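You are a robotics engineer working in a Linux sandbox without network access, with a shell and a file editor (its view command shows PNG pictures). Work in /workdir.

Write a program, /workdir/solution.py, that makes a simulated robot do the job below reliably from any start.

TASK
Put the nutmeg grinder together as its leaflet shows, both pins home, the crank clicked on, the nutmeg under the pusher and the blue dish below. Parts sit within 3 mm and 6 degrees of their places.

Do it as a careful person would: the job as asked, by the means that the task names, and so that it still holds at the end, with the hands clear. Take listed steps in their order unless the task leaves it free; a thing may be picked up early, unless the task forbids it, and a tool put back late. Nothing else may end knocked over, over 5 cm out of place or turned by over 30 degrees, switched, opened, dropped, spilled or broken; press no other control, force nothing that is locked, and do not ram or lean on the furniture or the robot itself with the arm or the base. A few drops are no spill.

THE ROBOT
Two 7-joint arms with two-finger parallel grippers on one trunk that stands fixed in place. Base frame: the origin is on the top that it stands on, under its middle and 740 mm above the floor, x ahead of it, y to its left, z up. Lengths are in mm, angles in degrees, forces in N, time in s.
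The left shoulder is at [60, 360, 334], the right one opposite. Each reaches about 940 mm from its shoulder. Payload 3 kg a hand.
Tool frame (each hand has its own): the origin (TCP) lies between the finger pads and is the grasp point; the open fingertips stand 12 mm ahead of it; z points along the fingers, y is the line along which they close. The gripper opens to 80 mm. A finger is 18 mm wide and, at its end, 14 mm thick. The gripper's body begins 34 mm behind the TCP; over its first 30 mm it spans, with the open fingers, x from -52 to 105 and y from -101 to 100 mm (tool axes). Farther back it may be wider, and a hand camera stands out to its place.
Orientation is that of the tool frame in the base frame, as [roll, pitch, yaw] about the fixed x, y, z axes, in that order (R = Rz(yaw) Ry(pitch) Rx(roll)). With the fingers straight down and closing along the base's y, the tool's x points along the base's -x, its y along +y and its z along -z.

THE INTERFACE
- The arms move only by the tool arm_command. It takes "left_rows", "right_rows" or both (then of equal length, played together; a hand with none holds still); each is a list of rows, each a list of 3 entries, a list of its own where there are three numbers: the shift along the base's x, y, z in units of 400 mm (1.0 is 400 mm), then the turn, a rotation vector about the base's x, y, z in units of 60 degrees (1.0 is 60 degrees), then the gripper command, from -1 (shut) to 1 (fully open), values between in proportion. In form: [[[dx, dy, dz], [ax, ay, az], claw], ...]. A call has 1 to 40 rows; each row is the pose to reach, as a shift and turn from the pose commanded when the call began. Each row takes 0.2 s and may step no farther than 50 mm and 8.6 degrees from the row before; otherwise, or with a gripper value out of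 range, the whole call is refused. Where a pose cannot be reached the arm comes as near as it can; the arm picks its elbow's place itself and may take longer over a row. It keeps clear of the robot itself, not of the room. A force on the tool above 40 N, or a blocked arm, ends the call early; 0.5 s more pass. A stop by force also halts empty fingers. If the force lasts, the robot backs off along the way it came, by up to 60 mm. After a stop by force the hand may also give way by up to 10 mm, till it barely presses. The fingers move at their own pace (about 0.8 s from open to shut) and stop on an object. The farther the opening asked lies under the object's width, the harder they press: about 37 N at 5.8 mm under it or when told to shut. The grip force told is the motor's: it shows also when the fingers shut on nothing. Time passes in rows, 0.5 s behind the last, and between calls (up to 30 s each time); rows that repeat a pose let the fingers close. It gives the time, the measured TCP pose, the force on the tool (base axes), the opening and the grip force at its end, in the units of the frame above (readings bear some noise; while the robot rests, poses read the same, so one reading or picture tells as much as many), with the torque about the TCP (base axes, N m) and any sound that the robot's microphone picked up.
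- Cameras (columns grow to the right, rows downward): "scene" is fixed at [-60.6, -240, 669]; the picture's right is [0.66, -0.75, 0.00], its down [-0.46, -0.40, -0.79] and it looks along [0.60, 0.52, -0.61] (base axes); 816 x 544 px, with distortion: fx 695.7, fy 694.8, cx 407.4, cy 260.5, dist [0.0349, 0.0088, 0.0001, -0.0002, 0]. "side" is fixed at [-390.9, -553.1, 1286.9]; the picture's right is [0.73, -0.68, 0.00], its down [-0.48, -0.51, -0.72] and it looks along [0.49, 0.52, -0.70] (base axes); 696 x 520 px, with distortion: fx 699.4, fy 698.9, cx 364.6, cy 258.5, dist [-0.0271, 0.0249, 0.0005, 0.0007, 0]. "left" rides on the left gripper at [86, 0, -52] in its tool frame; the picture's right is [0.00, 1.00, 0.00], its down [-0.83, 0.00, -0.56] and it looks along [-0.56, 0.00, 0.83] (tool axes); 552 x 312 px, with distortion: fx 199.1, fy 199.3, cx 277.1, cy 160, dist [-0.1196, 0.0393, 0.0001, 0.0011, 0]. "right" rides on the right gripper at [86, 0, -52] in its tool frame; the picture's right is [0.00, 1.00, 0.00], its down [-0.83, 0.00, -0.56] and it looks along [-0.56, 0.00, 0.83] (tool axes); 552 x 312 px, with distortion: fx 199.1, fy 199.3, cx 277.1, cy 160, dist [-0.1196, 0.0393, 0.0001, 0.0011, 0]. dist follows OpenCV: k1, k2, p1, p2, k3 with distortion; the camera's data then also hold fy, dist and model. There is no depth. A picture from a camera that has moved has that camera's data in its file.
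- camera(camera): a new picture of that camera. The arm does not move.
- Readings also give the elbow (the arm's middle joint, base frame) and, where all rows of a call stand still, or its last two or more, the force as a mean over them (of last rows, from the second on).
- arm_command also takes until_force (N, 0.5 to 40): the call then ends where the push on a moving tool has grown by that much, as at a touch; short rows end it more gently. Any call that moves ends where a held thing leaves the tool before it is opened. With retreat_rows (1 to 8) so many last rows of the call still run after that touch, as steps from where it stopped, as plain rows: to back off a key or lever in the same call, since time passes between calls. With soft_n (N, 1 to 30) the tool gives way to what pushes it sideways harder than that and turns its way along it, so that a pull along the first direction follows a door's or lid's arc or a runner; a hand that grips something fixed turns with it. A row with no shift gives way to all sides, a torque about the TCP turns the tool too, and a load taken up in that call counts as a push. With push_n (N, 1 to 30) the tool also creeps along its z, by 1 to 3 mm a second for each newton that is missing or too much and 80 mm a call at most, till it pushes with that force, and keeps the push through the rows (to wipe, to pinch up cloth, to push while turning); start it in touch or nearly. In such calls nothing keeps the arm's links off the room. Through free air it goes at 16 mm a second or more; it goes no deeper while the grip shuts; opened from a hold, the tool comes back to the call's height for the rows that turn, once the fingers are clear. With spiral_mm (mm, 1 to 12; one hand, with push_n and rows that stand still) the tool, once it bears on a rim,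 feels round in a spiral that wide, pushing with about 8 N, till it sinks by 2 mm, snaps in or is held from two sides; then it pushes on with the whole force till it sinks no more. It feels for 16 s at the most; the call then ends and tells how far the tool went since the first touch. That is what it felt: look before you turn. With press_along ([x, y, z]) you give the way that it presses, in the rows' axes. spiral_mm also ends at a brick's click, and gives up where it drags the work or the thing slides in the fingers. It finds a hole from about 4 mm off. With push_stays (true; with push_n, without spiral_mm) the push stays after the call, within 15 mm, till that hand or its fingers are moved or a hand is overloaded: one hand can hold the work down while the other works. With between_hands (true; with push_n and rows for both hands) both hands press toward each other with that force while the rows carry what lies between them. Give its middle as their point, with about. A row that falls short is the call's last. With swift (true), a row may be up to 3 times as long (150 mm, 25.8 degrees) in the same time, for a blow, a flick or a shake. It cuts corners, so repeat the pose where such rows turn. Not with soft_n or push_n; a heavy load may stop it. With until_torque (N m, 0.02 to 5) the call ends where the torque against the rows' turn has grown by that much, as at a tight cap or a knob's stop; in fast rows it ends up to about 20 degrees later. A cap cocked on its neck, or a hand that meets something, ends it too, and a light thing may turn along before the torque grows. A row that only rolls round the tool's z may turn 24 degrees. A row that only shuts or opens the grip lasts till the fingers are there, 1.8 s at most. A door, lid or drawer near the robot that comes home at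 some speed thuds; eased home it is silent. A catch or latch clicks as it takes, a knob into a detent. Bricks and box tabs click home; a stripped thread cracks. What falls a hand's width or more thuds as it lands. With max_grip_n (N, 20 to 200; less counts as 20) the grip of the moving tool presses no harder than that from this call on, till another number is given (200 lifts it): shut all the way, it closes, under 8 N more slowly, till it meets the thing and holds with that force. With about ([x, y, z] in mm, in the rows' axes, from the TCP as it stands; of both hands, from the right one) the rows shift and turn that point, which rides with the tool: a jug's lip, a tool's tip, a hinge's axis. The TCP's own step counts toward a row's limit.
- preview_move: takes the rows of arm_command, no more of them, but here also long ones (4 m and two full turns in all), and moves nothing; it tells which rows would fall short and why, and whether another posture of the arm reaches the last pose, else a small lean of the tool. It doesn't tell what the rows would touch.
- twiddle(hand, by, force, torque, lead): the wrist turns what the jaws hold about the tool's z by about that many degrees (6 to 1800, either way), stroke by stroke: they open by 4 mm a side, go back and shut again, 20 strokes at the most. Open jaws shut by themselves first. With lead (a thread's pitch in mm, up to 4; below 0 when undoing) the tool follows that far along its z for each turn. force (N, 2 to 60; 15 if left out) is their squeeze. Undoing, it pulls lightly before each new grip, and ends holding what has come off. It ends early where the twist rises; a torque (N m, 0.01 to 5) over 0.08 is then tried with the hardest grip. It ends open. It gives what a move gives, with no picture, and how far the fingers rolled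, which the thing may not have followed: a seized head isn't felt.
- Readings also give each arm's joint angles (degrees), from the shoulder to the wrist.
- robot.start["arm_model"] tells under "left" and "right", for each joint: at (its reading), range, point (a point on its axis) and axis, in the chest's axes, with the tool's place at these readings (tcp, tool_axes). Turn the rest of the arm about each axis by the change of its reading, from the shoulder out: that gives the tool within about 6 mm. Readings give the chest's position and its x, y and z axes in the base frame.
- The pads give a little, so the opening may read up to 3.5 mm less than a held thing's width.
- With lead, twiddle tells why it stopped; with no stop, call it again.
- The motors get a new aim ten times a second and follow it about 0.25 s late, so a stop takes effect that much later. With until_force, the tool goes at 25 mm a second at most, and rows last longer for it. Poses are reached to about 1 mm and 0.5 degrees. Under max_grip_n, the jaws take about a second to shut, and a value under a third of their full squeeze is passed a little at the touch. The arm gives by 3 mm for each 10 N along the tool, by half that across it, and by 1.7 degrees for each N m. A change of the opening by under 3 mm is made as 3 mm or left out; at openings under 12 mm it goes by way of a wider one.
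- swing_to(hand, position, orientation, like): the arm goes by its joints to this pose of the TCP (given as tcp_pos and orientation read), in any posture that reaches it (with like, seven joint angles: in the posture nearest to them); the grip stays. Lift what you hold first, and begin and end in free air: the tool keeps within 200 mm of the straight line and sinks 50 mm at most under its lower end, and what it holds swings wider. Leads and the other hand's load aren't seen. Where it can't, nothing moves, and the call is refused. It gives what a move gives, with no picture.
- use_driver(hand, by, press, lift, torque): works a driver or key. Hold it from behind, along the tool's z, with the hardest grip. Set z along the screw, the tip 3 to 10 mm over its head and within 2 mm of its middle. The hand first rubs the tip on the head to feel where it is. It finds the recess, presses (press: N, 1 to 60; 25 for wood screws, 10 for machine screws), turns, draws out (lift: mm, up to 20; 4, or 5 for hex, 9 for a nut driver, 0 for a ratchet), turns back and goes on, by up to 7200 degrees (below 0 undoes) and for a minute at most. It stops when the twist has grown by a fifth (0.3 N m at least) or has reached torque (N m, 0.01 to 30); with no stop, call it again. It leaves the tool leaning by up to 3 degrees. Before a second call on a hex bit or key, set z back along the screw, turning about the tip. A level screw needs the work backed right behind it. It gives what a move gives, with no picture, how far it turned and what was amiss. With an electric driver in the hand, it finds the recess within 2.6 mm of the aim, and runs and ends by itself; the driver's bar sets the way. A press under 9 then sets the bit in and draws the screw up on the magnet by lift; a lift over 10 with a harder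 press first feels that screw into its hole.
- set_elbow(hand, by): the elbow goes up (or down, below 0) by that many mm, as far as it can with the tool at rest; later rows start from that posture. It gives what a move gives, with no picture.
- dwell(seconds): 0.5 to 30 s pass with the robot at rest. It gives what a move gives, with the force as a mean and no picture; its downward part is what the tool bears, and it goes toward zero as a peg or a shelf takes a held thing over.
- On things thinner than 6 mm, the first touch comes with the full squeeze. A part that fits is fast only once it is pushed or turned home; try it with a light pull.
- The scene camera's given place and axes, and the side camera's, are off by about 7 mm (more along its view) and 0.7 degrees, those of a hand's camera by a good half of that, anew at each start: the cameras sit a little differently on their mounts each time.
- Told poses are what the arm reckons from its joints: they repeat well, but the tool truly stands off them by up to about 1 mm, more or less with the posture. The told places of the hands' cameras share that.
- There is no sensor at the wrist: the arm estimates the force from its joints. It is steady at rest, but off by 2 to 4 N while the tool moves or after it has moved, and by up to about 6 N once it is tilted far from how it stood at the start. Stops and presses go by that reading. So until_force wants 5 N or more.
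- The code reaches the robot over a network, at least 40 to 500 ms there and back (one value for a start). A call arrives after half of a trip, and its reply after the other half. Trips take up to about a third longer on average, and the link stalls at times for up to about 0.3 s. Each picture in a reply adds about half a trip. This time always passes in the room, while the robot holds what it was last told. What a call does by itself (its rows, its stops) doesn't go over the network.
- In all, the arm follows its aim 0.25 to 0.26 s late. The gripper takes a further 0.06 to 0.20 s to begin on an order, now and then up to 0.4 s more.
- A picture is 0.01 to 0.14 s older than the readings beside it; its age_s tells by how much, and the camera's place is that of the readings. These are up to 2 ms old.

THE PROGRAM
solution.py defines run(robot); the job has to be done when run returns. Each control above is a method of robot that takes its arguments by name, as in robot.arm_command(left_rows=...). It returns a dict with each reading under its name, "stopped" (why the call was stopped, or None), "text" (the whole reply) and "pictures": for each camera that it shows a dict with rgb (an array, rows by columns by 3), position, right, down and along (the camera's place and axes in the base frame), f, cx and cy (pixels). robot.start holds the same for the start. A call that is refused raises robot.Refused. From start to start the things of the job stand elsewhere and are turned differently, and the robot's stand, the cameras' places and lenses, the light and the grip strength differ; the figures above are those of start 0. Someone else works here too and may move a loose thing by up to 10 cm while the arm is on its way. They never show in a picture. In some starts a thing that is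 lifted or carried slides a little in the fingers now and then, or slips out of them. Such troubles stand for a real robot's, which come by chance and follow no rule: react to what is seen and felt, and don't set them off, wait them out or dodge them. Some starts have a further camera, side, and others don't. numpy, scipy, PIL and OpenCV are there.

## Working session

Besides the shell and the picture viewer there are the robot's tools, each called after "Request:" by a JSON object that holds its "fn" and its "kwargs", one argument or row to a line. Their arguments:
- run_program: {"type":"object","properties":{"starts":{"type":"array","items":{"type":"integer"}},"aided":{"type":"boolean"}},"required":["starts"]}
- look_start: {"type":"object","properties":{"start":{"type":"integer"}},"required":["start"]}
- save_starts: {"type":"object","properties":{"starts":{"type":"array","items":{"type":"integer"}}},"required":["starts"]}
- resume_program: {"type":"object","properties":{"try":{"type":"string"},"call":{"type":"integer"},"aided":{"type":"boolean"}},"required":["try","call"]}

Start 0 reads:
time: 0.0
left_tcp_pos: [432.3, 538.9, 350.1]
left_orientation: [180.0, 0.0, 180.0]
left_ft_force: [0.0, 0.0, 0.0]
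left_moment: [0.0, 0.0, 0.0]
left_width: 79.9
left_gripper_force: 0.0
left_joint angles: [-26.6, -24.4, 0.9, 141.0, 0.4, 63.4, -26.0]
left_elbow: [11.1, 333.8, 655.8]
right_tcp_pos: [485.5, 5.9, 258.4]
right_orientation: [-180.0, 0.0, 179.9]
right_ft_force: [0.0, 0.0, 0.0]
right_moment: [0.0, 0.0, 0.0]
right_width: 79.9
right_gripper_force: 0.1
right_joint angles: [35.2, 7.0, 5.6, 121.2, -0.9, 51.9, 41.3]
right_elbow: [153.0, -284.1, 638.0]
chest position: [-0.1, -0.0, 334.0]
chest axes: [[1.0, 0.0, 0.0], [0.0, 1.0, 0.0], [0.0, 0.0, 1.0]]
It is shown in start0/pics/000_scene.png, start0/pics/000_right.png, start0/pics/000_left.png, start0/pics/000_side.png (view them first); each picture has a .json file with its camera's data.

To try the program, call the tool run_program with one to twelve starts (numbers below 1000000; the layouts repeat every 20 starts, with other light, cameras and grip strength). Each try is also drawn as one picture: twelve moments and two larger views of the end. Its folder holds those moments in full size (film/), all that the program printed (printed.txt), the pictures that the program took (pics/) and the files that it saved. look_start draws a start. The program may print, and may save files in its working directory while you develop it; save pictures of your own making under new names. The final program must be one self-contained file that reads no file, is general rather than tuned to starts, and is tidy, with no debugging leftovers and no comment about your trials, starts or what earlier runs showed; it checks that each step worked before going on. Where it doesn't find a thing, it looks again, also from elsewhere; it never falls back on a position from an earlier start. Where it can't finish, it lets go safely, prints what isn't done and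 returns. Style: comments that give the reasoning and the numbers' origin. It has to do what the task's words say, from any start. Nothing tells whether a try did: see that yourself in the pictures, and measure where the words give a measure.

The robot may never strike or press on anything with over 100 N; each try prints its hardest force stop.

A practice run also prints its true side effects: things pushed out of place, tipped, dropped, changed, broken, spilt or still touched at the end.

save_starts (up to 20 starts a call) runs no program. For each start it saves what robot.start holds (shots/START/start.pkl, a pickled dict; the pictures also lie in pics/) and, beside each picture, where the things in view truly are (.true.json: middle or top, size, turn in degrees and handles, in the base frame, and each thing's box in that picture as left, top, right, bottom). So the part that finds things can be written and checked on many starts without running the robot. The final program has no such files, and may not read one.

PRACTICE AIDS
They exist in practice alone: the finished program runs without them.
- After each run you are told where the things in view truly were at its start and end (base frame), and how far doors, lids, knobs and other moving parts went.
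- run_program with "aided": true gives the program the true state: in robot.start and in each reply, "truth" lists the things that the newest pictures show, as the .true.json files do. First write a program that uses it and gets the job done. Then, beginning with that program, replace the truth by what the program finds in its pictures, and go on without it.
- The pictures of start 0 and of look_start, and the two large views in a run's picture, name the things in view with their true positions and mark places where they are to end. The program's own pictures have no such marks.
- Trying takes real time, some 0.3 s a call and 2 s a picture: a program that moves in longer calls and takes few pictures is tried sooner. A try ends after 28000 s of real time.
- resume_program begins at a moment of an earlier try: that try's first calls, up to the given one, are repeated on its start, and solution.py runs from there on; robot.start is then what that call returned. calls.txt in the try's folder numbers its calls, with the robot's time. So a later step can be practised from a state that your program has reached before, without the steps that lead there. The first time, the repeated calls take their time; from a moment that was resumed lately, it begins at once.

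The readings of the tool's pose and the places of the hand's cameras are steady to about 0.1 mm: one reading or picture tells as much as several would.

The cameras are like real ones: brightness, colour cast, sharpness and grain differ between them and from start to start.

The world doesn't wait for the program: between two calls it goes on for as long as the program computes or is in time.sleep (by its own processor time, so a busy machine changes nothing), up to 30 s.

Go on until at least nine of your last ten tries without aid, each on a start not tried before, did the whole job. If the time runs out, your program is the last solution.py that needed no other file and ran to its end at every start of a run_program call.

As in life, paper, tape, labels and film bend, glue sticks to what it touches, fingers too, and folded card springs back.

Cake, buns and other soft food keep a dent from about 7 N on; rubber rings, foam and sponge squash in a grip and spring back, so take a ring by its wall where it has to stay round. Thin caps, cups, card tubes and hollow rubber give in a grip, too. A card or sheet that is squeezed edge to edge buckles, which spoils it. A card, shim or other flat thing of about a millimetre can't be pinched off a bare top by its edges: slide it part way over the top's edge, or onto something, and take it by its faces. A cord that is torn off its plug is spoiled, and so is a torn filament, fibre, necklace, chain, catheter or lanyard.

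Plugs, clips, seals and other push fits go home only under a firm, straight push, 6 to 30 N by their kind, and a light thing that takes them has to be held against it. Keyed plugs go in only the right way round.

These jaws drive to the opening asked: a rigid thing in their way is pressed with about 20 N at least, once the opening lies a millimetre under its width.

```bash
cd /workdir; ls -laR . | head -50; cat start0/pics/*.json; nproc; free -g; python3 -c "import cv2, scipy, numpy; print(cv2.__version__, scipy.__version__, numpy.__version__)"
```

```text
.:
total 16
drwxr-xr-x  4 agent agent 4096 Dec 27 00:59 .
drwxr-xr-x 22 root  root  4096 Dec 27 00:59 ..
drwxr-xr-x  2 agent agent 4096 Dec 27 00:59 pics
drwxr-xr-x  3 agent agent 4096 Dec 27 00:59 start0

./pics:
total 8
drwxr-xr-x 2 agent agent 4096 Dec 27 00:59 .
drwxr-xr-x 4 agent agent 4096 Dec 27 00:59 ..

./start0:
total 12
drwxr-xr-x 3 agent agent 4096 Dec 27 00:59 .
drwxr-xr-x 4 agent agent 4096 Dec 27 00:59 ..
drwxr-xr-x 2 agent agent 4096 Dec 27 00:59 pics

./start0/pics:
total 1764
drwxr-xr-x 2 agent agent   4096 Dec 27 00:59 .
drwxr-xr-x 3 agent agent   4096 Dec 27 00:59 ..
-rw-r--r-- 1 agent agent    271 Jan  1  1970 000_left.json
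-rw-r--r-- 1 agent agent 247047 Jan  1  1970 000_left.png
-rw-r--r-- 1 agent agent    267 Jan  1  1970 000_right.json
-rw-r--r-- 1 agent agent 250509 Jan  1  1970 000_right.png
-rw-r--r-- 1 agent agent    272 Jan  1  1970 000_scene.json
-rw-r--r-- 1 agent agent 720222 Jan  1  1970 000_scene.png
-rw-r--r-- 1 agent agent    271 Jan  1  1970 000_side.json
-rw-r--r-- 1 agent agent 553800 Jan  1  1970 000_side.png
{"position": [345.6, 539.5, 401.5], "right": [0.0003, 1.0, -0.0017], "down": [0.8278, 0.0007, 0.5611], "along": [0.5611, -0.0015, -0.8278], "f": 199.1, "cx": 277.1, "cy": 160.0, "fy": 199.3, "dist": [-0.1196, 0.0393, 0.0001, 0.0011, 0], "model": "radial", "age_s": 0.041}{"position": [398.9, 6.0, 310.6], "right": [0.0008, 1.0, -0.0012], "down": [0.8277, -0.0, 0.5611], "along": [0.5611, -0.0014, -0.8277], "f": 199.1, "cx": 277.1, "cy": 160.0, "fy": 199.3, "dist": [-0.1196, 0.0393, 0.0001, 0.0011, 0], "model": "radial", "age_s": 0.029}{"position": [-60.6, -240.0, 669.0], "right": [0.6588, -0.7523, 0.0], "down": [-0.4575, -0.4006, -0.7938], "along": [0.5972, 0.523, -0.6081], "f": 695.7, "cx": 407.4, "cy": 260.5, "fy": 694.8, "dist": [0.0349, 0.0088, 0.0001, -0.0002, 0], "model": "radial", "age_s": 0.04}{"position": [-390.9, -553.1, 1286.9], "right": [0.73, -0.6835, 0.0], "down": [-0.4775, -0.51, -0.7154], "along": [0.489, 0.5222, -0.6987], "f": 699.4, "cx": 364.6, "cy": 258.5, "fy": 698.9, "dist": [-0.0271, 0.0249, 0.0005, 0.0007, 0], "model": "radial", "age_s": 0.037}2
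               total        used        free      shared  buff/cache   available
Mem:               3           0           3           0           0           3
Swap:              0           0           0
4.12.0 1.16.1 2.3.5
```

View /workdir/start0/pics/000_scene.png

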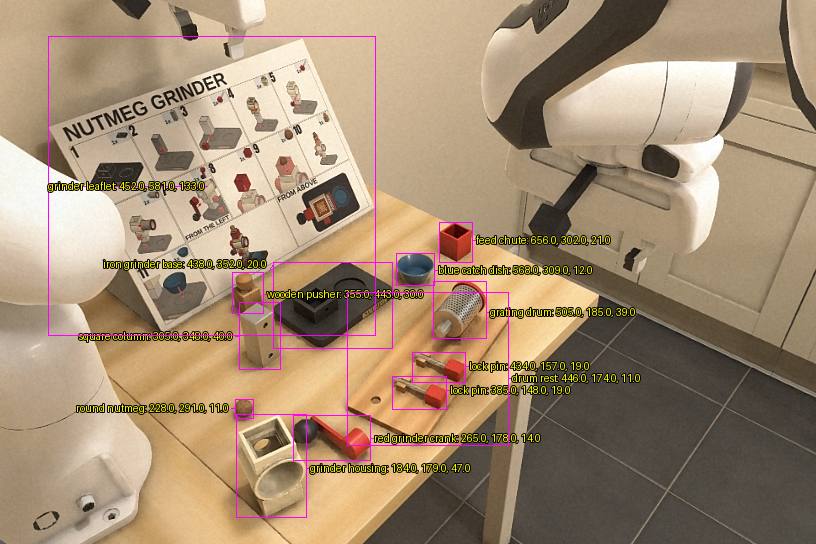

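View /workdir/start0/pics/000_right.png

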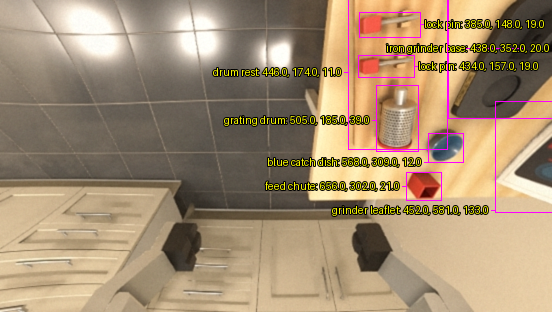

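View /workdir/start0/pics/000_left.png

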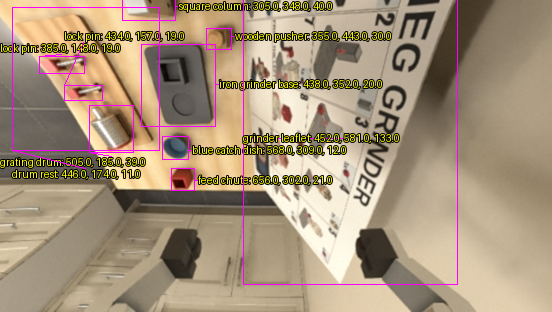

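View /workdir/start0/pics/000_side.png

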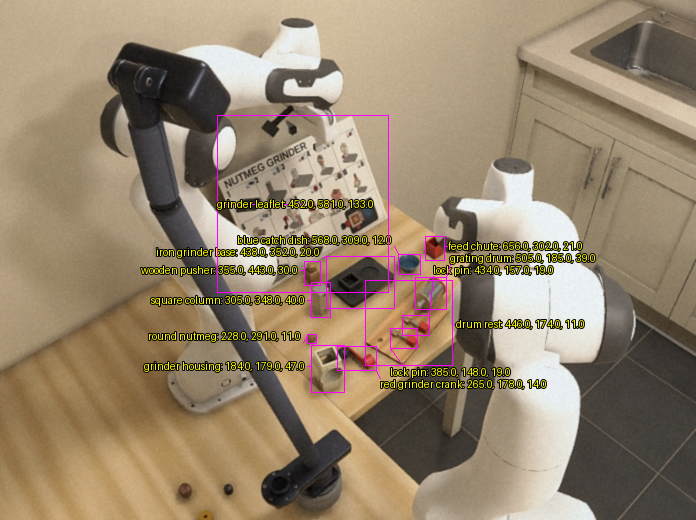

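Request:
{"fn": "save_starts", "kwargs": {
  "starts": [0,1,2,3,4,5,6,7,8,9,10,11,12,13,14,15,16,17,18,19]
}}

```text
shots/0: start.pkl, pics/000_scene.true.json, pics/000_right.true.json, pics/000_left.true.json, pics/000_side.true.json
shots/1: start.pkl, pics/000_scene.true.json, pics/000_right.true.json, pics/000_left.true.json, pics/000_side.true.json
shots/2: start.pkl, pics/000_scene.true.json, pics/000_right.true.json, pics/000_left.true.json, pics/000_side.true.json
shots/3: start.pkl, pics/000_scene.true.json, pics/000_right.true.json, pics/000_left.true.json, pics/000_side.true.json
shots/4: start.pkl, pics/000_scene.true.json, pics/000_right.true.json, pics/000_left.true.json, pics/000_side.true.json
shots/5: start.pkl, pics/000_scene.true.json, pics/000_right.true.json, pics/000_left.true.json, pics/000_side.true.json
shots/6: start.pkl, pics/000_scene.true.json, pics/000_right.true.json, pics/000_left.true.json, pics/000_side.true.json
shots/7: start.pkl, pics/000_scene.true.json, pics/000_right.true.json, pics/000_left.true.json, pics/000_side.true.json
shots/8: start.pkl, pics/000_scene.true.json, pics/000_right.true.json, pics/000_left.true.json, pics/000_side.true.json
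shots/9: start.pkl, pics/000_scene.true.json, pics/000_right.true.json, pics/000_left.true.json, pics/000_side.true.json
shots/10: start.pkl, pics/000_scene.true.json, pics/000_right.true.json, pics/000_left.true.json, pics/000_side.true.json
shots/11: start.pkl, pics/000_scene.true.json, pics/000_right.true.json, pics/000_left.true.json, pics/000_side.true.json
shots/12: start.pkl, pics/000_scene.true.json, pics/000_right.true.json, pics/000_left.true.json, pics/000_side.true.json
shots/13: start.pkl, pics/000_scene.true.json, pics/000_right.true.json, pics/000_left.true.json, pics/000_side.true.json
shots/14: start.pkl, pics/000_scene.true.json, pics/000_right.true.json, pics/000_left.true.json, pics/000_side.true.json
shots/15: start.pkl, pics/000_scene.true.json, pics/000_right.true.json, pics/000_left.true.json, pics/000_side.true.json
shots/16: start.pkl, pics/000_scene.true.json, pics/000_right.true.json, pics/000_left.true.json, pics/000_side.true.json
shots/17: start.pkl, pics/000_scene.true.json, pics/000_right.true.json, pics/000_left.true.json, pics/000_side.true.json
shots/18: start.pkl, pics/000_scene.true.json, pics/000_right.true.json, pics/000_left.true.json, pics/000_side.true.json
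shots/19: start.pkl, pics/000_scene.true.json, pics/000_right.true.json, pics/000_left.true.json, pics/000_side.true.json
```

```bash
cd /workdir; ls shots/0 shots/0/pics; cat shots/0/pics/000_scene.true.json; echo; python3 -c "
import pickle
s=pickle.load(open('shots/0/start.pkl','rb'))
for k,v in s.items():
    if k=='pictures':
        for c,p in v.items(): print(c,{a:(b if a!='rgb' else b.shape) for a,b in p.items()})
    else: print(k,v)
"
```

```text
shots/0:
pics
start.pkl

shots/0/pics:
000_left.json
000_left.png
000_left.true.json
000_right.json
000_right.png
000_right.true.json
000_scene.json
000_scene.png
000_scene.true.json
000_side.json
000_side.png
000_side.true.json
{"time_s": 0.0, "things": [{"name": "iron grinder base", "centre": [438.0, 352.0, 20.0], "size": [150.0, 104.0, 39.0], "yaw": 0.0, "tilt": 0, "foot_top_z": [0.0, 39.0], "box": [273, 262, 392, 348]}, {"name": "square column", "centre": [305.0, 348.0, 40.0], "size": [30.0, 30.0, 80.0], "yaw": 3.0, "tilt": 0, "foot_top_z": [0.0, 80.0], "box": [239, 302, 280, 369]}, {"name": "lock pin", "centre": [385.0, 148.0, 19.0], "size": [18.0, 18.0, 71.0], "yaw": 11.0, "tilt": 90, "foot_top_z": [10.0, 28.0], "box": [392, 376, 446, 409]}, {"name": "grinder housing", "centre": [184.0, 179.0, 47.0], "size": [54.0, 56.0, 93.0], "yaw": -108.0, "tilt": 0, "foot_top_z": [0.0, 93.0], "box": [236, 414, 306, 517]}, {"name": "lock pin", "centre": [434.0, 157.0, 19.0], "size": [18.0, 18.0, 71.0], "yaw": 11.0, "tilt": 90, "foot_top_z": [10.0, 28.0], "box": [412, 352, 465, 382]}, {"name": "grating drum", "centre": [505.0, 185.0, 39.0], "size": [51.0, 51.0, 88.0], "yaw": -149.0, "tilt": 90, "foot_top_z": [13.0, 64.0], "box": [433, 281, 486, 338]}, {"name": "feed chute", "centre": [656.0, 302.0, 21.0], "size": [36.0, 36.0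, 42.0], "yaw": 90.0, "tilt": 0, "foot_top_z": [0.0, 42.0], "box": [439, 222, 472, 262]}, {"name": "round nutmeg", "centre": [228.0, 291.0, 11.0], "size": [22.0, 22.0, 22.0], "yaw": 177.0, "tilt": 0, "foot_top_z": [0.0, 22.0], "box": [235, 399, 253, 418]}, {"name": "wooden pusher", "centre": [355.0, 443.0, 30.0], "size": [28.0, 28.0, 60.0], "yaw": 177.0, "tilt": 0, "foot_top_z": [0.0, 60.0], "box": [232, 272, 263, 313]}, {"name": "blue catch dish", "centre": [568.0, 309.0, 12.0], "size": [56.0, 56.0, 24.0], "yaw": -136.0, "tilt": 0, "foot_top_z": [0.0, 24.0], "box": [396, 253, 434, 285]}, {"name": "red grinder crank", "centre": [265.0, 178.0, 14.0], "size": [84.0, 28.0, 48.0], "yaw": -90.0, "tilt": 90, "foot_top_z": [0.0, 28.0], "box": [293, 415, 370, 460]}, {"name": "grinder leaflet", "centre": [452.0, 581.0, 133.0], "size": [420.0, 193.0, 265.0], "yaw": 0.0, "tilt": 0, "foot_top_z": [0.0, 265.0], "box": [48, 36, 375, 335]}, {"name": "drum rest", "centre": [446.0, 174.0, 11.0], "size": [250.0, 110.0, 21.0], "yaw": 11.0, "tilt": 0, "foot_top_z": [0.0, 21.0], "box": [347, 292, 508, 445]}]}
stopped None
text time: 0.0
left_tcp_pos: [432.3, 538.9, 350.1]
left_orientation: [180.0, 0.0, 180.0]
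left_ft_force: [0.0, 0.0, 0.0]
left_moment: [0.0, 0.0, 0.0]
left_width: 79.9
left_gripper_force: 0.0
left_joint angles: [-26.6, -24.4, 0.9, 141.0, 0.4, 63.4, -26.0]
left_elbow: [11.1, 333.8, 655.8]
right_tcp_pos: [485.5, 5.9, 258.4]
right_orientation: [-180.0, 0.0, 179.9]
right_ft_force: [0.0, 0.0, 0.0]
right_moment: [0.0, 0.0, 0.0]
right_width: 79.9
right_gripper_force: 0.1
right_joint angles: [35.2, 7.0, 5.6, 121.2, -0.9, 51.9, 41.3]
right_elbow: [153.0, -284.1, 638.0]
chest position: [-0.1, -0.0, 334.0]
chest axes: [[1.0, 0.0, 0.0], [0.0, 1.0, 0.0], [0.0, 0.0, 1.0]]
time 0.0
left_tcp_pos [432.3, 538.9, 350.1]
left_orientation [180.0, 0.0, 180.0]
left_ft_force [0.0, 0.0, 0.0]
left_moment [0.0, 0.0, 0.0]
left_width 79.9
left_gripper_force 0.0
left_joint angles [-26.6, -24.4, 0.9, 141.0, 0.4, 63.4, -26.0]
left_elbow [11.1, 333.8, 655.8]
right_tcp_pos [485.5, 5.9, 258.4]
right_orientation [-180.0, 0.0, 179.9]
right_ft_force [0.0, 0.0, 0.0]
right_moment [0.0, 0.0, 0.0]
right_width 79.9
right_gripper_force 0.1
right_joint angles [35.2, 7.0, 5.6, 121.2, -0.9, 51.9, 41.3]
right_elbow [153.0, -284.1, 638.0]
chest position [-0.1, -0.0, 334.0]
chest axes [[1.0, 0.0, 0.0], [0.0, 1.0, 0.0], [0.0, 0.0, 1.0]]
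scene {'position': array([ -60.6, -240. ,  669. ]), 'right': array([ 0.6588, -0.7523,  0.    ]), 'down': array([-0.4575, -0.4006, -0.7938]), 'along': array([ 0.5972,  0.523 , -0.6081]), 'f': 695.7, 'cx': 407.4, 'cy': 260.5, 'fy': 694.8, 'dist': array([ 0.0349,  0.0088,  0.0001, -0.0002,  0.    ]), 'model': 'radial', 'age_s': 0.04, 'rgb': (544, 816, 3)}
right {'position': array([398.9,   6. , 310.6]), 'right': array([ 8.0e-04,  1.0e+00, -1.2e-03]), 'down': array([ 0.8277, -0.    ,  0.5611]), 'along': array([ 0.5611, -0.0014, -0.8277]), 'f': 199.1, 'cx': 277.1, 'cy': 160.0, 'fy': 199.3, 'dist': array([-1.196e-01,  3.930e-02,  1.000e-04,  1.100e-03,  0.000e+00]), 'model': 'radial', 'age_s': 0.029, 'rgb': (312, 552, 3)}
left {'position': array([345.6, 539.5, 401.5]), 'right': array([ 3.0e-04,  1.0e+00, -1.7e-03]), 'down': array([8.278e-01, 7.000e-04, 5.611e-01]), 'along': array([ 0.5611, -0.0015, -0.8278]), 'f': 199.1, 'cx': 277.1, 'cy': 160.0, 'fy': 199.3, 'dist': array([-1.196e-01,  3.930e-02,  1.000e-04,  1.100e-03,  0.000e+00]), 'model': 'radial', 'age_s': 0.041, 'rgb': (312, 552, 3)}
side {'position': array([-390.9, -553.1, 1286.9]), 'right': array([ 0.73  , -0.6835,  0.    ]), 'down': array([-0.4775, -0.51  , -0.7154]), 'along': array([ 0.489 ,  0.5222, -0.6987]), 'f': 699.4, 'cx': 364.6, 'cy': 258.5, 'fy': 698.9, 'dist': array([-0.0271,  0.0249,  0.0005,  0.0007,  0.    ]), 'model': 'radial', 'age_s': 0.037, 'rgb': (520, 696, 3)}
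arm_model {'left': {'at': [-26.63, -24.37, 0.88, 141.03, 0.43, 63.36, -26.03], 'range': [[-164.0, 164.0], [-99.0, 99.0], [-164.0, 164.0], [6.0, 174.0], [-164.0, 164.0], [-33.0, 179.0], [-209.0, 119.0]], 'point': [[60.0, 360.0, 0.0], [60.0, 360.0, 0.0], [-56.5, 301.6, 287.9], [11.2, 334.1, 321.9], [353.1, 500.4, 223.3], [353.1, 500.4, 223.3], [432.1, 538.9, 116.3]], 'axis': [[0.0, 0.0, -1.0], [-0.4483, 0.8939, 0.0], [0.3688, 0.185, -0.9109], [-0.4358, 0.9, 0.0063], [-0.8031, -0.392, 0.4488], [-0.4388, 0.8986, -0.0003], [0.0003, 0.0005, 1.0]], 'slides': [False, False, False, False, False, False, False], 'tcp': [432.1, 538.9, 16.3], 'tool_axes': [[-1.0, 0.0, 0.0003], [0.0, 1.0, -0.0005], [-0.0003, -0.0005, -1.0]]}, 'right': {'at': [35.21, 6.98, 5.6, 121.21, -0.86, 51.85, 41.35], 'range': [[-164.0, 164.0], [-99.0, 99.0], [-164.0, 164.0], [6.0, 174.0], [-164.0, 164.0], [-33.0, 179.0], [-209.0, 119.0]], 'point': [[60.0, -360.0, 0.0], [60.0, -360.0, 0.0], [91.4, -337.8, 313.7], [153.3, -284.3, 303.7], [419.3, -52.3, 131.4], [419.3, -52.3, 131.4], [485.4, 5.8, 24.3]], 'axis': [[0.0, 0.0, 1.0], [-0.5765, 0.8171, 0.0], [0.0993, 0.0701, 0.9926], [-0.6529, 0.7574, 0.0119], [0.5908, 0.519, -0.6178], [-0.66, 0.7513, 0.0], [-0.0001, -0.0001, -1.0]], 'slides': [False, False, False, False, False, False, False], 'tcp': [485.4, 5.8, -75.7], 'tool_axes': [[-1.0, 0.0009, 0.0001], [0.0009, 1.0, -0.0001], [-0.0001, -0.0001, -1.0]]}}
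```

```bash
cd /workdir; python3 -c "
import json,pickle,glob
import numpy as np
for i in range(20):
    s=pickle.load(open(f'shots/{i}/start.pkl','rb'))
    th={}
    for f in glob.glob(f'shots/{i}/pics/*.true.json'):
        for t in json.load(open(f))['things']:
            th[(t['name'],tuple(t['centre']))]=t
    print('---',i,list(s['pictures']),s['left_tcp_pos'],s['right_tcp_pos'],s['chest position'], s['pictures']['scene']['position'],s['pictures']['scene']['rgb'].shape,s['pictures']['left']['rgb'].shape,s['pictures']['left']['f'])
    for k in sorted(th):
        t=th[k]; print('  ',t['name'][:16].ljust(16),[int(x) for x in t['centre']],[int(x) for x in t['size']],int(t['yaw']),t['tilt'])
"
```

```text
--- 0 ['scene', 'right', 'left', 'side'] [432.3, 538.9, 350.1] [485.5, 5.9, 258.4] [-0.1, -0.0, 334.0] [ -60.6 -240.   669. ] (544, 816, 3) (312, 552, 3) 199.1
   blue catch dish  [568, 309, 12] [56, 56, 24] -136 0
   drum rest        [446, 174, 11] [250, 110, 21] 11 0
   feed chute       [656, 302, 21] [36, 36, 42] 90 0
   grating drum     [505, 185, 39] [51, 51, 88] -149 90
   grinder housing  [184, 179, 47] [54, 56, 93] -108 0
   grinder leaflet  [452, 581, 133] [420, 193, 265] 0 0
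   iron grinder bas [438, 352, 20] [150, 104, 39] 0 0
   lock pin         [385, 148, 19] [18, 18, 71] 11 90
   lock pin         [434, 157, 19] [18, 18, 71] 11 90
   red grinder cran [265, 178, 14] [84, 28, 48] -90 90
   round nutmeg     [228, 291, 11] [22, 22, 22] 177 0
   square column    [305, 348, 40] [30, 30, 80] 3 0
   wooden pusher    [355, 443, 30] [28, 28, 60] 177 0
--- 1 ['scene', 'right', 'left', 'side'] [409.9, 531.9, 242.9] [507.7, 101.8, 294.5] [0.1, -0.1, 334.1] [956.7 -70.9 680.4] (544, 816, 3) (312, 552, 3) 199.1
   blue catch dish  [640, 418, 12] [56, 56, 24] -56 0
   drum rest        [483, 282, 11] [250, 110, 21] 0 0
   feed chute       [583, 497, 21] [36, 36, 42] 6 0
   grating drum     [543, 282, 39] [51, 51, 88] -160 90
   grinder housing  [280, 418, 47] [54, 56, 93] -80 0
   grinder leaflet  [396, 647, 133] [420, 193, 265] -2 0
   iron grinder bas [433, 438, 20] [150, 104, 39] -90 0
   lock pin         [418, 267, 19] [18, 18, 71] 0 90
   lock pin         [468, 267, 19] [18, 18, 71] 0 90
   red grinder cran [272, 296, 14] [84, 28, 48] -89 90
   round nutmeg     [337, 228, 11] [22, 22, 22] -141 0
   square column    [195, 451, 40] [30, 30, 80] -121 0
   wooden pusher    [563, 383, 30] [28, 28, 60] 100 0
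--- 2 ['scene', 'right', 'left', 'side'] [465.4, 484.3, 293.9] [584.2, -12.4, 351.6] [0.0, -0.1, 333.9] [ -84.4 -269.8  654.3] (544, 816, 3) (312, 552, 3) 199.1
   blue catch dish  [618, 364, 12] [56, 56, 24] -168 0
   drum rest        [477, 174, 11] [250, 110, 21] 2 0
   feed chute       [638, 117, 21] [36, 36, 42] -89 0
   grating drum     [537, 176, 39] [51, 51, 88] -158 90
   grinder housing  [173, 231, 47] [54, 56, 93] -96 0
   grinder leaflet  [452, 560, 133] [420, 193, 265] 0 0
   iron grinder bas [365, 346, 20] [150, 104, 39] 139 0
   lock pin         [412, 158, 19] [18, 18, 71] 2 90
   lock pin         [462, 159, 19] [18, 18, 71] 2 90
   red grinder cran [263, 152, 14] [84, 28, 48] -89 90
   round nutmeg     [170, 134, 11] [22, 22, 22] 114 0
   square column    [198, 375, 40] [30, 30, 80] -179 0
   wooden pusher    [689, 405, 30] [28, 28, 60] -67 0
--- 3 ['scene', 'right', 'left', 'side'] [407.8, 474.6, 280.9] [577.5, 80.7, 273.2] [0.1, 0.0, 333.8] [1076.8  172.7  688.8] (544, 816, 3) (312, 552, 3) 199.1
   blue catch dish  [513, 400, 12] [56, 56, 24] -55 0
   drum rest        [462, 274, 11] [250, 110, 21] 3 0
   feed chute       [666, 389, 21] [36, 36, 42] 123 0
   grating drum     [522, 277, 39] [51, 51, 88] -157 90
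   grinder housing  [174, 522, 47] [54, 56, 93] -99 0
   grinder leaflet  [473, 670, 133] [420, 193, 265] 4 0
   iron grinder bas [380, 453, 20] [150, 104, 39] 88 0
   lock pin         [398, 257, 19] [18, 18, 71] 3 90
   lock pin         [447, 259, 19] [18, 18, 71] 3 90
   red grinder cran [265, 322, 14] [84, 28, 48] -111 90
   round nutmeg     [635, 249, 11] [22, 22, 22] 8 0
   square column    [250, 443, 40] [30, 30, 80] 125 0
   wooden pusher    [617, 483, 30] [28, 28, 60] -121 0
--- 4 ['scene', 'right', 'left', 'side'] [307.2, 458.3, 338.4] [576.1, 25.1, 255.6] [-0.0, 0.1, 333.9] [  50.5 -182.5  780.3] (544, 816, 3) (312, 552, 3) 199.1
   blue catch dish  [682, 348, 12] [56, 56, 24] 124 0
   drum rest        [492, 169, 11] [250, 110, 21] 1 0
   feed chute       [526, 295, 21] [36, 36, 42] 55 0
   grating drum     [552, 170, 39] [51, 51, 88] -159 90
   grinder housing  [192, 266, 47] [54, 56, 93] -170 0
   grinder leaflet  [445, 554, 133] [420, 193, 265] 0 0
   iron grinder bas [396, 313, 20] [150, 104, 39] -4 0
   lock pin         [427, 154, 19] [18, 18, 71] 1 90
   lock pin         [477, 155, 19] [18, 18, 71] 1 90
   red grinder cran [294, 184, 14] [84, 28, 48] -87 90
   round nutmeg     [238, 149, 11] [22, 22, 22] 119 0
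   square column    [265, 282, 40] [30, 30, 80] 33 0
   wooden pusher    [598, 317, 30] [28, 28, 60] -32 0
--- 5 ['scene', 'right', 'left', 'side'] [384.6, 539.7, 274.0] [482.8, 45.8, 257.1] [-0.1, -0.1, 334.0] [974.5 111.6 742.6] (544, 816, 3) (312, 552, 3) 199.1
   blue catch dish  [625, 311, 12] [56, 56, 24] -129 0
   drum rest        [447, 169, 11] [250, 110, 21] -2 0
   feed chute       [325, 322, 21] [36, 36, 42] 75 0
   grating drum     [507, 167, 39] [51, 51, 88] -161 90
   grinder housing  [313, 404, 47] [54, 56, 93] -64 0
   grinder leaflet  [398, 576, 133] [420, 193, 265] 2 0
   iron grinder bas [465, 355, 20] [150, 104, 39] 2 0
   lock pin         [382, 156, 19] [18, 18, 71] -2 90
   lock pin         [432, 155, 19] [18, 18, 71] -2 90
   red grinder cran [246, 227, 14] [84, 28, 48] -91 90
   round nutmeg     [532, 270, 11] [22, 22, 22] 108 0
   square column    [209, 343, 40] [30, 30, 80] 177 0
   wooden pusher    [588, 416, 30] [28, 28, 60] -3 0
--- 6 ['scene', 'right', 'left', 'side'] [385.2, 538.6, 312.6] [529.9, 38.3, 268.6] [0.1, -0.3, 333.9] [1215.9 -387.4  730. ] (544, 816, 3) (312, 552, 3) 199.1
   blue catch dish  [577, 363, 12] [56, 56, 24] -173 0
   drum rest        [498, 173, 11] [250, 110, 21] -3 0
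   feed chute       [401, 428, 21] [36, 36, 42] 2 0
   grating drum     [558, 170, 39] [51, 51, 88] -162 90
   grinder housing  [234, 376, 47] [54, 56, 93] 165 0
   grinder leaflet  [468, 574, 133] [420, 193, 265] -2 0
   iron grinder bas [380, 332, 20] [150, 104, 39] 173 0
   lock pin         [432, 162, 19] [18, 18, 71] -3 90
   lock pin         [482, 159, 19] [18, 18, 71] -3 90
   red grinder cran [323, 151, 14] [84, 28, 48] -101 90
   round nutmeg     [215, 134, 11] [22, 22, 22] -159 0
   square column    [199, 280, 40] [30, 30, 80] -41 0
   wooden pusher    [546, 439, 30] [28, 28, 60] 162 0
--- 7 ['scene', 'right', 'left', 'side'] [464.7, 486.1, 299.2] [560.5, 101.7, 289.7] [-0.1, 0.0, 334.0] [-140.8 -197.8  589.6] (544, 816, 3) (312, 552, 3) 199.1
   blue catch dish  [656, 344, 12] [56, 56, 24] 180 0
   drum rest        [450, 160, 11] [250, 110, 21] -1 0
   feed chute       [405, 264, 21] [36, 36, 42] 175 0
   grating drum     [510, 159, 39] [51, 51, 88] -161 90
   grinder housing  [219, 306, 47] [54, 56, 93] -47 0
   grinder leaflet  [433, 570, 133] [420, 193, 265] 0 0
   iron grinder bas [425, 376, 20] [150, 104, 39] -10 0
   lock pin         [385, 147, 19] [18, 18, 71] -1 90
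   lock pin         [435, 146, 19] [18, 18, 71] -1 90
   red grinder cran [243, 161, 14] [84, 28, 48] -86 90
   round nutmeg     [330, 278, 11] [22, 22, 22] -146 0
   square column    [271, 382, 40] [30, 30, 80] 24 0
   wooden pusher    [545, 280, 30] [28, 28, 60] -38 0
--- 8 ['scene', 'right', 'left', 'side'] [446.0, 501.8, 342.3] [555.9, 66.6, 324.5] [-0.1, -0.0, 333.9] [970.  114.4 811. ] (544, 816, 3) (312, 552, 3) 199.1
   blue catch dish  [705, 342, 12] [56, 56, 24] -61 0
   drum rest        [496, 257, 11] [250, 110, 21] 1 0
   feed chute       [578, 431, 21] [36, 36, 42] -79 0
   grating drum     [556, 258, 39] [51, 51, 88] -159 90
   grinder housing  [282, 468, 47] [54, 56, 93] 119 0
   grinder leaflet  [426, 673, 133] [420, 193, 265] -3 0
   iron grinder bas [445, 473, 20] [150, 104, 39] -7 0
   lock pin         [431, 242, 19] [18, 18, 71] 1 90
   lock pin         [481, 243, 19] [18, 18, 71] 1 90
   red grinder cran [231, 331, 14] [84, 28, 48] -57 90
   round nutmeg     [339, 247, 11] [22, 22, 22] 112 0
   square column    [187, 469, 40] [30, 30, 80] -9 0
   wooden pusher    [600, 515, 30] [28, 28, 60] -53 0
--- 9 ['scene', 'right', 'left', 'side'] [399.5, 472.6, 276.5] [567.6, 1.8, 288.8] [0.2, 0.0, 333.9] [ -18.  -119.3  810.5] (544, 816, 3) (312, 552, 3) 199.1
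   blue catch dish  [672, 387, 12] [56, 56, 24] -100 0
   drum rest        [455, 123, 11] [250, 110, 21] -3 0
   feed chute       [642, 295, 21] [36, 36, 42] 62 0
   grating drum     [514, 119, 39] [51, 51, 88] -163 90
   grinder housing  [191, 270, 47] [54, 56, 93] -152 0
   grinder leaflet  [399, 512, 133] [420, 193, 265] 5 0
   iron grinder bas [433, 300, 20] [150, 104, 39] -170 0
   lock pin         [389, 113, 19] [18, 18, 71] -3 90
   lock pin         [439, 110, 19] [18, 18, 71] -3 90
   red grinder cran [241, 89, 14] [84, 28, 48] -86 90
   round nutmeg     [666, 127, 11] [22, 22, 22] 178 0
   square column    [279, 239, 40] [30, 30, 80] 159 0
   wooden pusher    [566, 296, 30] [28, 28, 60] -175 0
--- 10 ['scene', 'right', 'left', 'side'] [443.5, 505.1, 330.3] [556.6, 56.9, 278.8] [-0.0, 0.1, 334.0] [ -52.8 -167.3  711.2] (544, 816, 3) (312, 552, 3) 199.1
   blue catch dish  [699, 388, 12] [56, 56, 24] -42 0
   drum rest        [476, 210, 11] [250, 110, 21] 5 0
   feed chute       [661, 178, 21] [36, 36, 42] 41 0
   grating drum     [535, 216, 39] [51, 51, 88] -155 90
   grinder housing  [166, 239, 47] [54, 56, 93] 161 0
   grinder leaflet  [438, 566, 133] [420, 193, 265] 0 0
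   iron grinder bas [446, 387, 20] [150, 104, 39] -10 0
   lock pin         [412, 190, 19] [18, 18, 71] 5 90
   lock pin         [462, 195, 19] [18, 18, 71] 5 90
   red grinder cran [294, 205, 14] [84, 28, 48] -73 90
   round nutmeg     [613, 416, 11] [22, 22, 22] 113 0
   square column    [312, 348, 40] [30, 30, 80] -148 0
   wooden pusher    [600, 321, 30] [28, 28, 60] 149 0
--- 11 ['scene', 'right', 'left', 'side'] [457.5, 463.4, 333.4] [562.2, 40.6, 253.5] [-0.1, -0.1, 334.1] [-338.6 -470.9  809.4] (544, 816, 3) (312, 552, 3) 199.1
   blue catch dish  [656, 56, 12] [56, 56, 24] -177 0
   drum rest        [483, 82, 11] [250, 110, 21] 0 0
   feed chute       [583, 311, 21] [36, 36, 42] 24 0
   grating drum     [543, 82, 39] [51, 51, 88] -160 90
   grinder housing  [216, 292, 47] [54, 56, 93] 39 0
   grinder leaflet  [460, 464, 133] [420, 193, 265] 2 0
   iron grinder bas [369, 245, 20] [150, 104, 39] -25 0
   lock pin         [418, 67, 19] [18, 18, 71] 0 90
   lock pin         [468, 67, 19] [18, 18, 71] 0 90
   red grinder cran [260, 83, 14] [84, 28, 48] -82 90
   round nutmeg     [668, 122, 11] [22, 22, 22] -106 0
   square column    [190, 165, 40] [30, 30, 80] 31 0
   wooden pusher    [583, 235, 30] [28, 28, 60] 119 0
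--- 12 ['scene', 'right', 'left', 'side'] [385.2, 545.0, 327.8] [558.1, 44.5, 313.7] [-0.1, -0.1, 334.1] [985.2  55.5 775.9] (544, 816, 3) (312, 552, 3) 199.1
   blue catch dish  [673, 196, 12] [56, 56, 24] 54 0
   drum rest        [483, 232, 11] [250, 110, 21] 0 0
   feed chute       [591, 408, 21] [36, 36, 42] 160 0
   grating drum     [543, 232, 39] [51, 51, 88] -160 90
   grinder housing  [217, 466, 47] [54, 56, 93] 111 0
   grinder leaflet  [410, 627, 133] [420, 193, 265] -1 0
   iron grinder bas [445, 381, 20] [150, 104, 39] -1 0
   lock pin         [418, 217, 19] [18, 18, 71] 0 90
   lock pin         [468, 217, 19] [18, 18, 71] 0 90
   red grinder cran [267, 264, 14] [84, 28, 48] -125 90
   round nutmeg     [579, 146, 11] [22, 22, 22] 105 0
   square column    [573, 344, 40] [30, 30, 80] 108 0
   wooden pusher    [680, 349, 30] [28, 28, 60] 17 0
--- 13 ['scene', 'right', 'left', 'side'] [336.7, 489.9, 312.6] [605.4, 45.0, 251.3] [0.0, -0.1, 334.2] [-133.7 -213.8  586.3] (544, 816, 3) (312, 552, 3) 199.1
   blue catch dish  [629, 414, 12] [56, 56, 24] 113 0
   drum rest        [519, 191, 11] [250, 110, 21] 0 0
   feed chute       [515, 426, 21] [36, 36, 42] -99 0
   grating drum     [579, 191, 39] [51, 51, 88] -159 90
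   grinder housing  [220, 414, 47] [54, 56, 93] -70 0
   grinder leaflet  [441, 576, 133] [420, 193, 265] 2 0
   iron grinder bas [368, 352, 20] [150, 104, 39] -175 0
   lock pin         [455, 176, 19] [18, 18, 71] 0 90
   lock pin         [505, 176, 19] [18, 18, 71] 0 90
   red grinder cran [226, 173, 14] [84, 28, 48] -96 90
   round nutmeg     [295, 242, 11] [22, 22, 22] -39 0
   square column    [213, 293, 40] [30, 30, 80] -115 0
   wooden pusher    [575, 328, 30] [28, 28, 60] 77 0
--- 14 ['scene', 'right', 'left', 'side'] [431.7, 535.6, 351.5] [573.4, 29.1, 259.0] [0.0, 0.0, 334.1] [-61.3 -66.2 758.8] (544, 816, 3) (312, 552, 3) 199.1
   blue catch dish  [665, 135, 12] [56, 56, 24] -90 0
   drum rest        [456, 175, 11] [250, 110, 21] 5 0
   feed chute       [662, 282, 21] [36, 36, 42] 63 0
   grating drum     [515, 179, 39] [51, 51, 88] -155 90
   grinder housing  [253, 284, 47] [54, 56, 93] 18 0
   grinder leaflet  [457, 581, 133] [420, 193, 265] -1 0
   iron grinder bas [474, 355, 20] [150, 104, 39] -151 0
   lock pin         [392, 155, 19] [18, 18, 71] 5 90
   lock pin         [442, 159, 19] [18, 18, 71] 5 90
   red grinder cran [214, 155, 14] [84, 28, 48] -65 90
   round nutmeg     [306, 436, 11] [22, 22, 22] -65 0
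   square column    [274, 372, 40] [30, 30, 80] 135 0
   wooden pusher    [645, 421, 30] [28, 28, 60] 22 0
--- 15 ['scene', 'right', 'left', 'side'] [366.4, 482.4, 326.3] [540.6, 51.9, 328.5] [0.0, 0.0, 334.0] [-87.9 -92.3 765.5] (544, 816, 3) (312, 552, 3) 199.1
   blue catch dish  [609, 390, 12] [56, 56, 24] 75 0
   drum rest        [449, 171, 11] [250, 110, 21] -2 0
   feed chute       [300, 278, 21] [36, 36, 42] -89 0
   grating drum     [509, 170, 39] [51, 51, 88] -161 90
   grinder housing  [216, 315, 47] [54, 56, 93] -163 0
   grinder leaflet  [440, 583, 133] [420, 193, 265] 0 0
   iron grinder bas [445, 350, 20] [150, 104, 39] 2 0
   lock pin         [383, 159, 19] [18, 18, 71] -2 90
   lock pin         [433, 157, 19] [18, 18, 71] -2 90
   red grinder cran [229, 221, 14] [84, 28, 48] -97 90
   round nutmeg     [423, 262, 11] [22, 22, 22] 125 0
   square column    [283, 420, 40] [30, 30, 80] 34 0
   wooden pusher    [572, 286, 30] [28, 28, 60] 68 0
--- 16 ['scene', 'right', 'left', 'side'] [418.7, 525.8, 292.1] [484.2, 34.4, 325.3] [0.2, 0.1, 334.0] [ -7.5  21.6 846.3] (544, 816, 3) (312, 552, 3) 199.1
   blue catch dish  [551, 316, 12] [56, 56, 24] -14 0
   drum rest        [427, 151, 11] [250, 110, 21] 1 0
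   feed chute       [626, 443, 21] [36, 36, 42] -45 0
   grating drum     [487, 152, 39] [51, 51, 88] -159 90
   grinder housing  [232, 324, 47] [54, 56, 93] -10 0
   grinder leaflet  [400, 584, 133] [420, 193, 265] 0 0
   iron grinder bas [393, 338, 20] [150, 104, 39] 158 0
   lock pin         [362, 136, 19] [18, 18, 71] 1 90
   lock pin         [412, 136, 19] [18, 18, 71] 1 90
   red grinder cran [259, 175, 14] [84, 28, 48] -90 90
   round nutmeg     [208, 186, 11] [22, 22, 22] -93 0
   square column    [198, 105, 40] [30, 30, 80] 153 0
   wooden pusher    [653, 284, 30] [28, 28, 60] -4 0
--- 17 ['scene', 'right', 'left', 'side'] [329.1, 435.2, 351.7] [558.1, 45.7, 280.3] [-0.1, -0.0, 334.0] [  -0.9 -123.1  830.4] (544, 816, 3) (312, 552, 3) 199.1
   blue catch dish  [710, 179, 12] [56, 56, 24] 138 0
   drum rest        [497, 131, 11] [250, 110, 21] 0 0
   feed chute       [583, 226, 21] [36, 36, 42] 178 0
   grating drum     [557, 131, 39] [51, 51, 88] -160 90
   grinder housing  [261, 324, 47] [54, 56, 93] 165 0
   grinder leaflet  [379, 529, 133] [420, 193, 265] 1 0
   iron grinder bas [435, 277, 20] [150, 104, 39] -177 0
   lock pin         [432, 116, 19] [18, 18, 71] 0 90
   lock pin         [482, 116, 19] [18, 18, 71] 0 90
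   red grinder cran [250, 177, 14] [84, 28, 48] -80 90
   round nutmeg     [586, 299, 11] [22, 22, 22] 39 0
   square column    [181, 174, 40] [30, 30, 80] -84 0
   wooden pusher    [634, 359, 30] [28, 28, 60] 47 0
--- 18 ['scene', 'right', 'left', 'side'] [419.3, 515.6, 283.0] [642.2, 71.6, 262.4] [-0.3, 0.0, 334.0] [-168.8 -159.1  759.5] (544, 816, 3) (312, 552, 3) 199.1
   blue catch dish  [619, 404, 12] [56, 56, 24] 125 0
   drum rest        [472, 160, 11] [250, 110, 21] -2 0
   feed chute       [517, 374, 21] [36, 36, 42] 159 0
   grating drum     [532, 158, 39] [51, 51, 88] -162 90
   grinder housing  [159, 521, 47] [54, 56, 93] -39 0
   grinder leaflet  [438, 581, 133] [420, 193, 265] 0 0
   iron grinder bas [346, 347, 20] [150, 104, 39] 81 0
   lock pin         [407, 148, 19] [18, 18, 71] -2 90
   lock pin         [457, 146, 19] [18, 18, 71] -2 90
   red grinder cran [301, 149, 14] [84, 28, 48] -84 90
   round nutmeg     [540, 319, 11] [22, 22, 22] -42 0
   square column    [215, 260, 40] [30, 30, 80] 153 0
   wooden pusher    [458, 330, 30] [28, 28, 60] -71 0
--- 19 ['scene', 'right', 'left', 'side'] [436.7, 510.1, 326.5] [556.6, 61.5, 300.6] [0.2, 0.1, 334.0] [1109.5   21.1  597. ] (544, 816, 3) (312, 552, 3) 199.1
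   blue catch dish  [624, 389, 12] [56, 56, 24] 85 0
   drum rest        [431, 215, 11] [250, 110, 21] 2 0
   feed chute       [626, 477, 21] [36, 36, 42] 170 0
   grating drum     [491, 217, 39] [51, 51, 88] -158 90
   grinder housing  [193, 450, 47] [54, 56, 93] -167 0
   grinder leaflet  [455, 611, 133] [420, 193, 265] 0 0
   iron grinder bas [466, 372, 20] [150, 104, 39] 171 0
   lock pin         [367, 199, 19] [18, 18, 71] 2 90
   lock pin         [417, 200, 19] [18, 18, 71] 2 90
   red grinder cran [261, 226, 14] [84, 28, 48] -92 90
   round nutmeg     [675, 282, 11] [22, 22, 22] -93 0
   square column    [197, 212, 40] [30, 30, 80] -105 0
   wooden pusher    [601, 298, 30] [28, 28, 60] 59 0
```

```bash
cd /workdir; python3 -c "
import cv2,numpy as np
for k in range(0,20,4):
    ims=[cv2.resize(cv2.imread(f'shots/{i}/pics/000_scene.png'),(816,544)) for i in range(k,k+4)]
    cv2.imwrite(f'pics/m{k}.png',np.vstack([np.hstack(ims[:2]),np.hstack(ims[2:])]))
"
```

```text
(no output)
```

View /workdir/pics/m0.png

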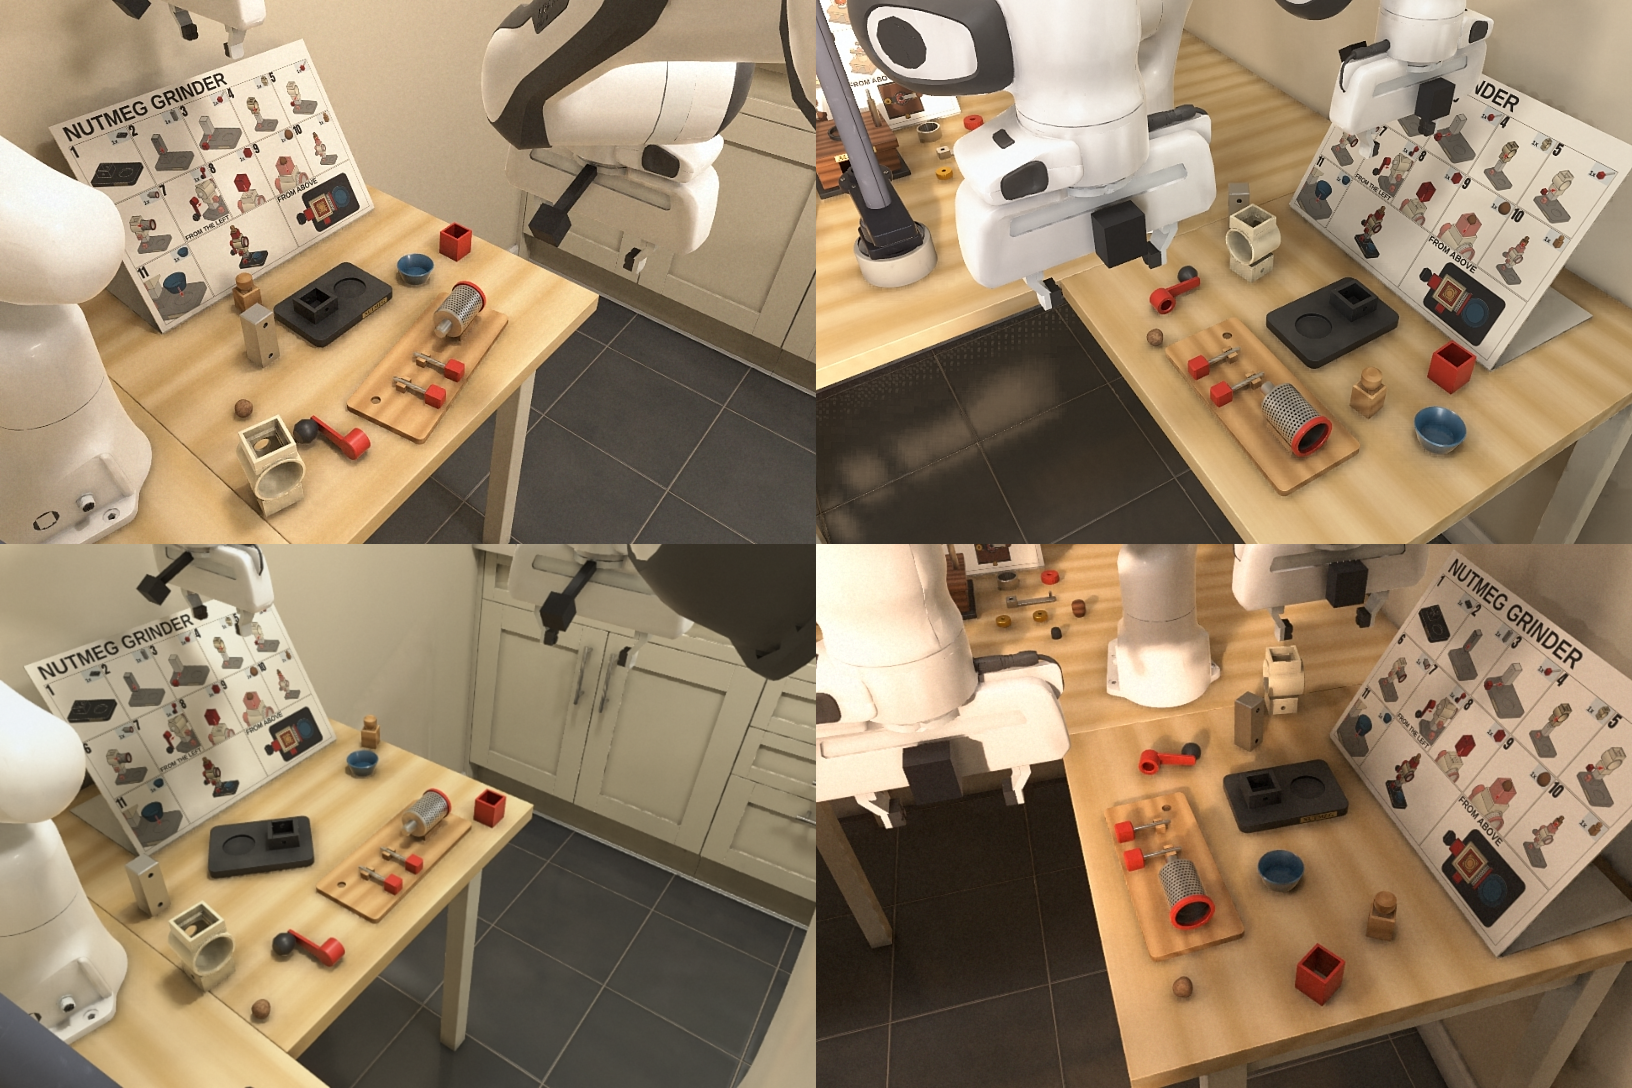

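```bash
mkdir -p /workdir/dev && cd /workdir && cat > dev/lib0.py <<'EOF'
import numpy as np, cv2, pickle
from scipy.spatial.transform import Rotation as Rot
def rpy(o): return Rot.from_euler('xyz',o,degrees=True).as_matrix()
def torpy(R): return Rot.from_matrix(R).as_euler('xyz',degrees=True).tolist()
def Rz(a): return Rot.from_euler('z',a,degrees=True).as_matrix()
def Ry(a): return Rot.from_euler('y',a,degrees=True).as_matrix()
def Rx(a): return Rot.from_euler('x',a,degrees=True).as_matrix()
def unit(v): v=np.asarray(v,float); return v/np.linalg.norm(v)
DOWN=np.diag([-1.,1,-1])
CAMP=np.array([86.,0,-52]); CAMR=np.array([[0,1,0],[-.8278,0,-.5611],[-.5611,0,.8278]]).T
class Arm:
    def __init__(s,robot,hand):
        s.r=robot;s.h=hand;s.last=robot.start;s.sync();s.g=1.0
    def sync(s):
        s.p=np.array(s.last[s.h+'_tcp_pos'],float);s.R=rpy(s.last[s.h+'_orientation'])
    def mp(s): return np.array(s.last[s.h+'_tcp_pos'],float)
    def mR(s): return rpy(s.last[s.h+'_orientation'])
    def move(s,p=None,R=None,g=None,step=40,astep=7,hold=0,**kw):
        p=s.p if p is None else np.asarray(p,float);R=s.R if R is None else R
        if g is not None:s.g=g
        d=p-s.p;rv=Rot.from_matrix(R@s.R.T).as_rotvec(degrees=True)
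        n=max(1,int(np.ceil(max(np.linalg.norm(d)/step,np.linalg.norm(rv)/astep))))
        rows=[[(d*k/n/400).tolist(),(rv*k/n/60).tolist(),s.g] for k in range(1,n+1)]
        rows+=[rows[-1]]*hold
        s.last=s.r.arm_command(**{s.h+'_rows':rows},**kw)
        s.p=p;s.R=R
        if s.last['stopped']: print('stopped',s.last['stopped']);s.sync()
        e=np.linalg.norm(s.mp()-p)
        if e>2: print('  off',e,s.last['text'][:300])
        return s.last
    def swing(s,p,R,**kw):
        s.last=s.r.swing_to(hand=s.h,position=list(map(float,p)),orientation=torpy(R),**kw);s.sync()
    def look(s):
        return s.r.camera(camera=s.h)['pictures'][s.h]
def campose(target,along,down,dist):
    a=unit(along);d=unit(np.asarray(down)-a*np.dot(down,a));r=np.cross(d,a)
    R=np.stack([r,d,a],1)@CAMR.T
    R=Rot.from_matrix(R).as_matrix()
    return np.asarray(target)-a*dist-R@CAMP,R
EOF
cat dev/lib0.py > solution.py; cat >> solution.py <<'EOF'
def run(robot):
    L=Arm(robot,'left')
    # leaflet of start 0
    n=unit([0,-np.cos(np.radians(30)),np.sin(np.radians(30))]); up=unit([0,0.5,0.866])
    o=np.array([452,485,0.])
    first=True
    for v in (215,130):
      for u in ((-125,0,125) if v>200 else (125,0,-125)):
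        t=o+up*v+np.array([u,0,0])
        p,R=campose(t,-n+np.array([0,0,-.25]),-up,135)
        print(p,torpy(R))
        if first:
            L.move([432,380,350]);L.move(p+[0,-60,60],R);first=False
        r=L.move(p,R,hold=1)
        print(r['text']); print(r['pictures'].keys())
        L.look()
    L.move(L.p+[0,-50,100])
EOF
```

```text
(no output)
```

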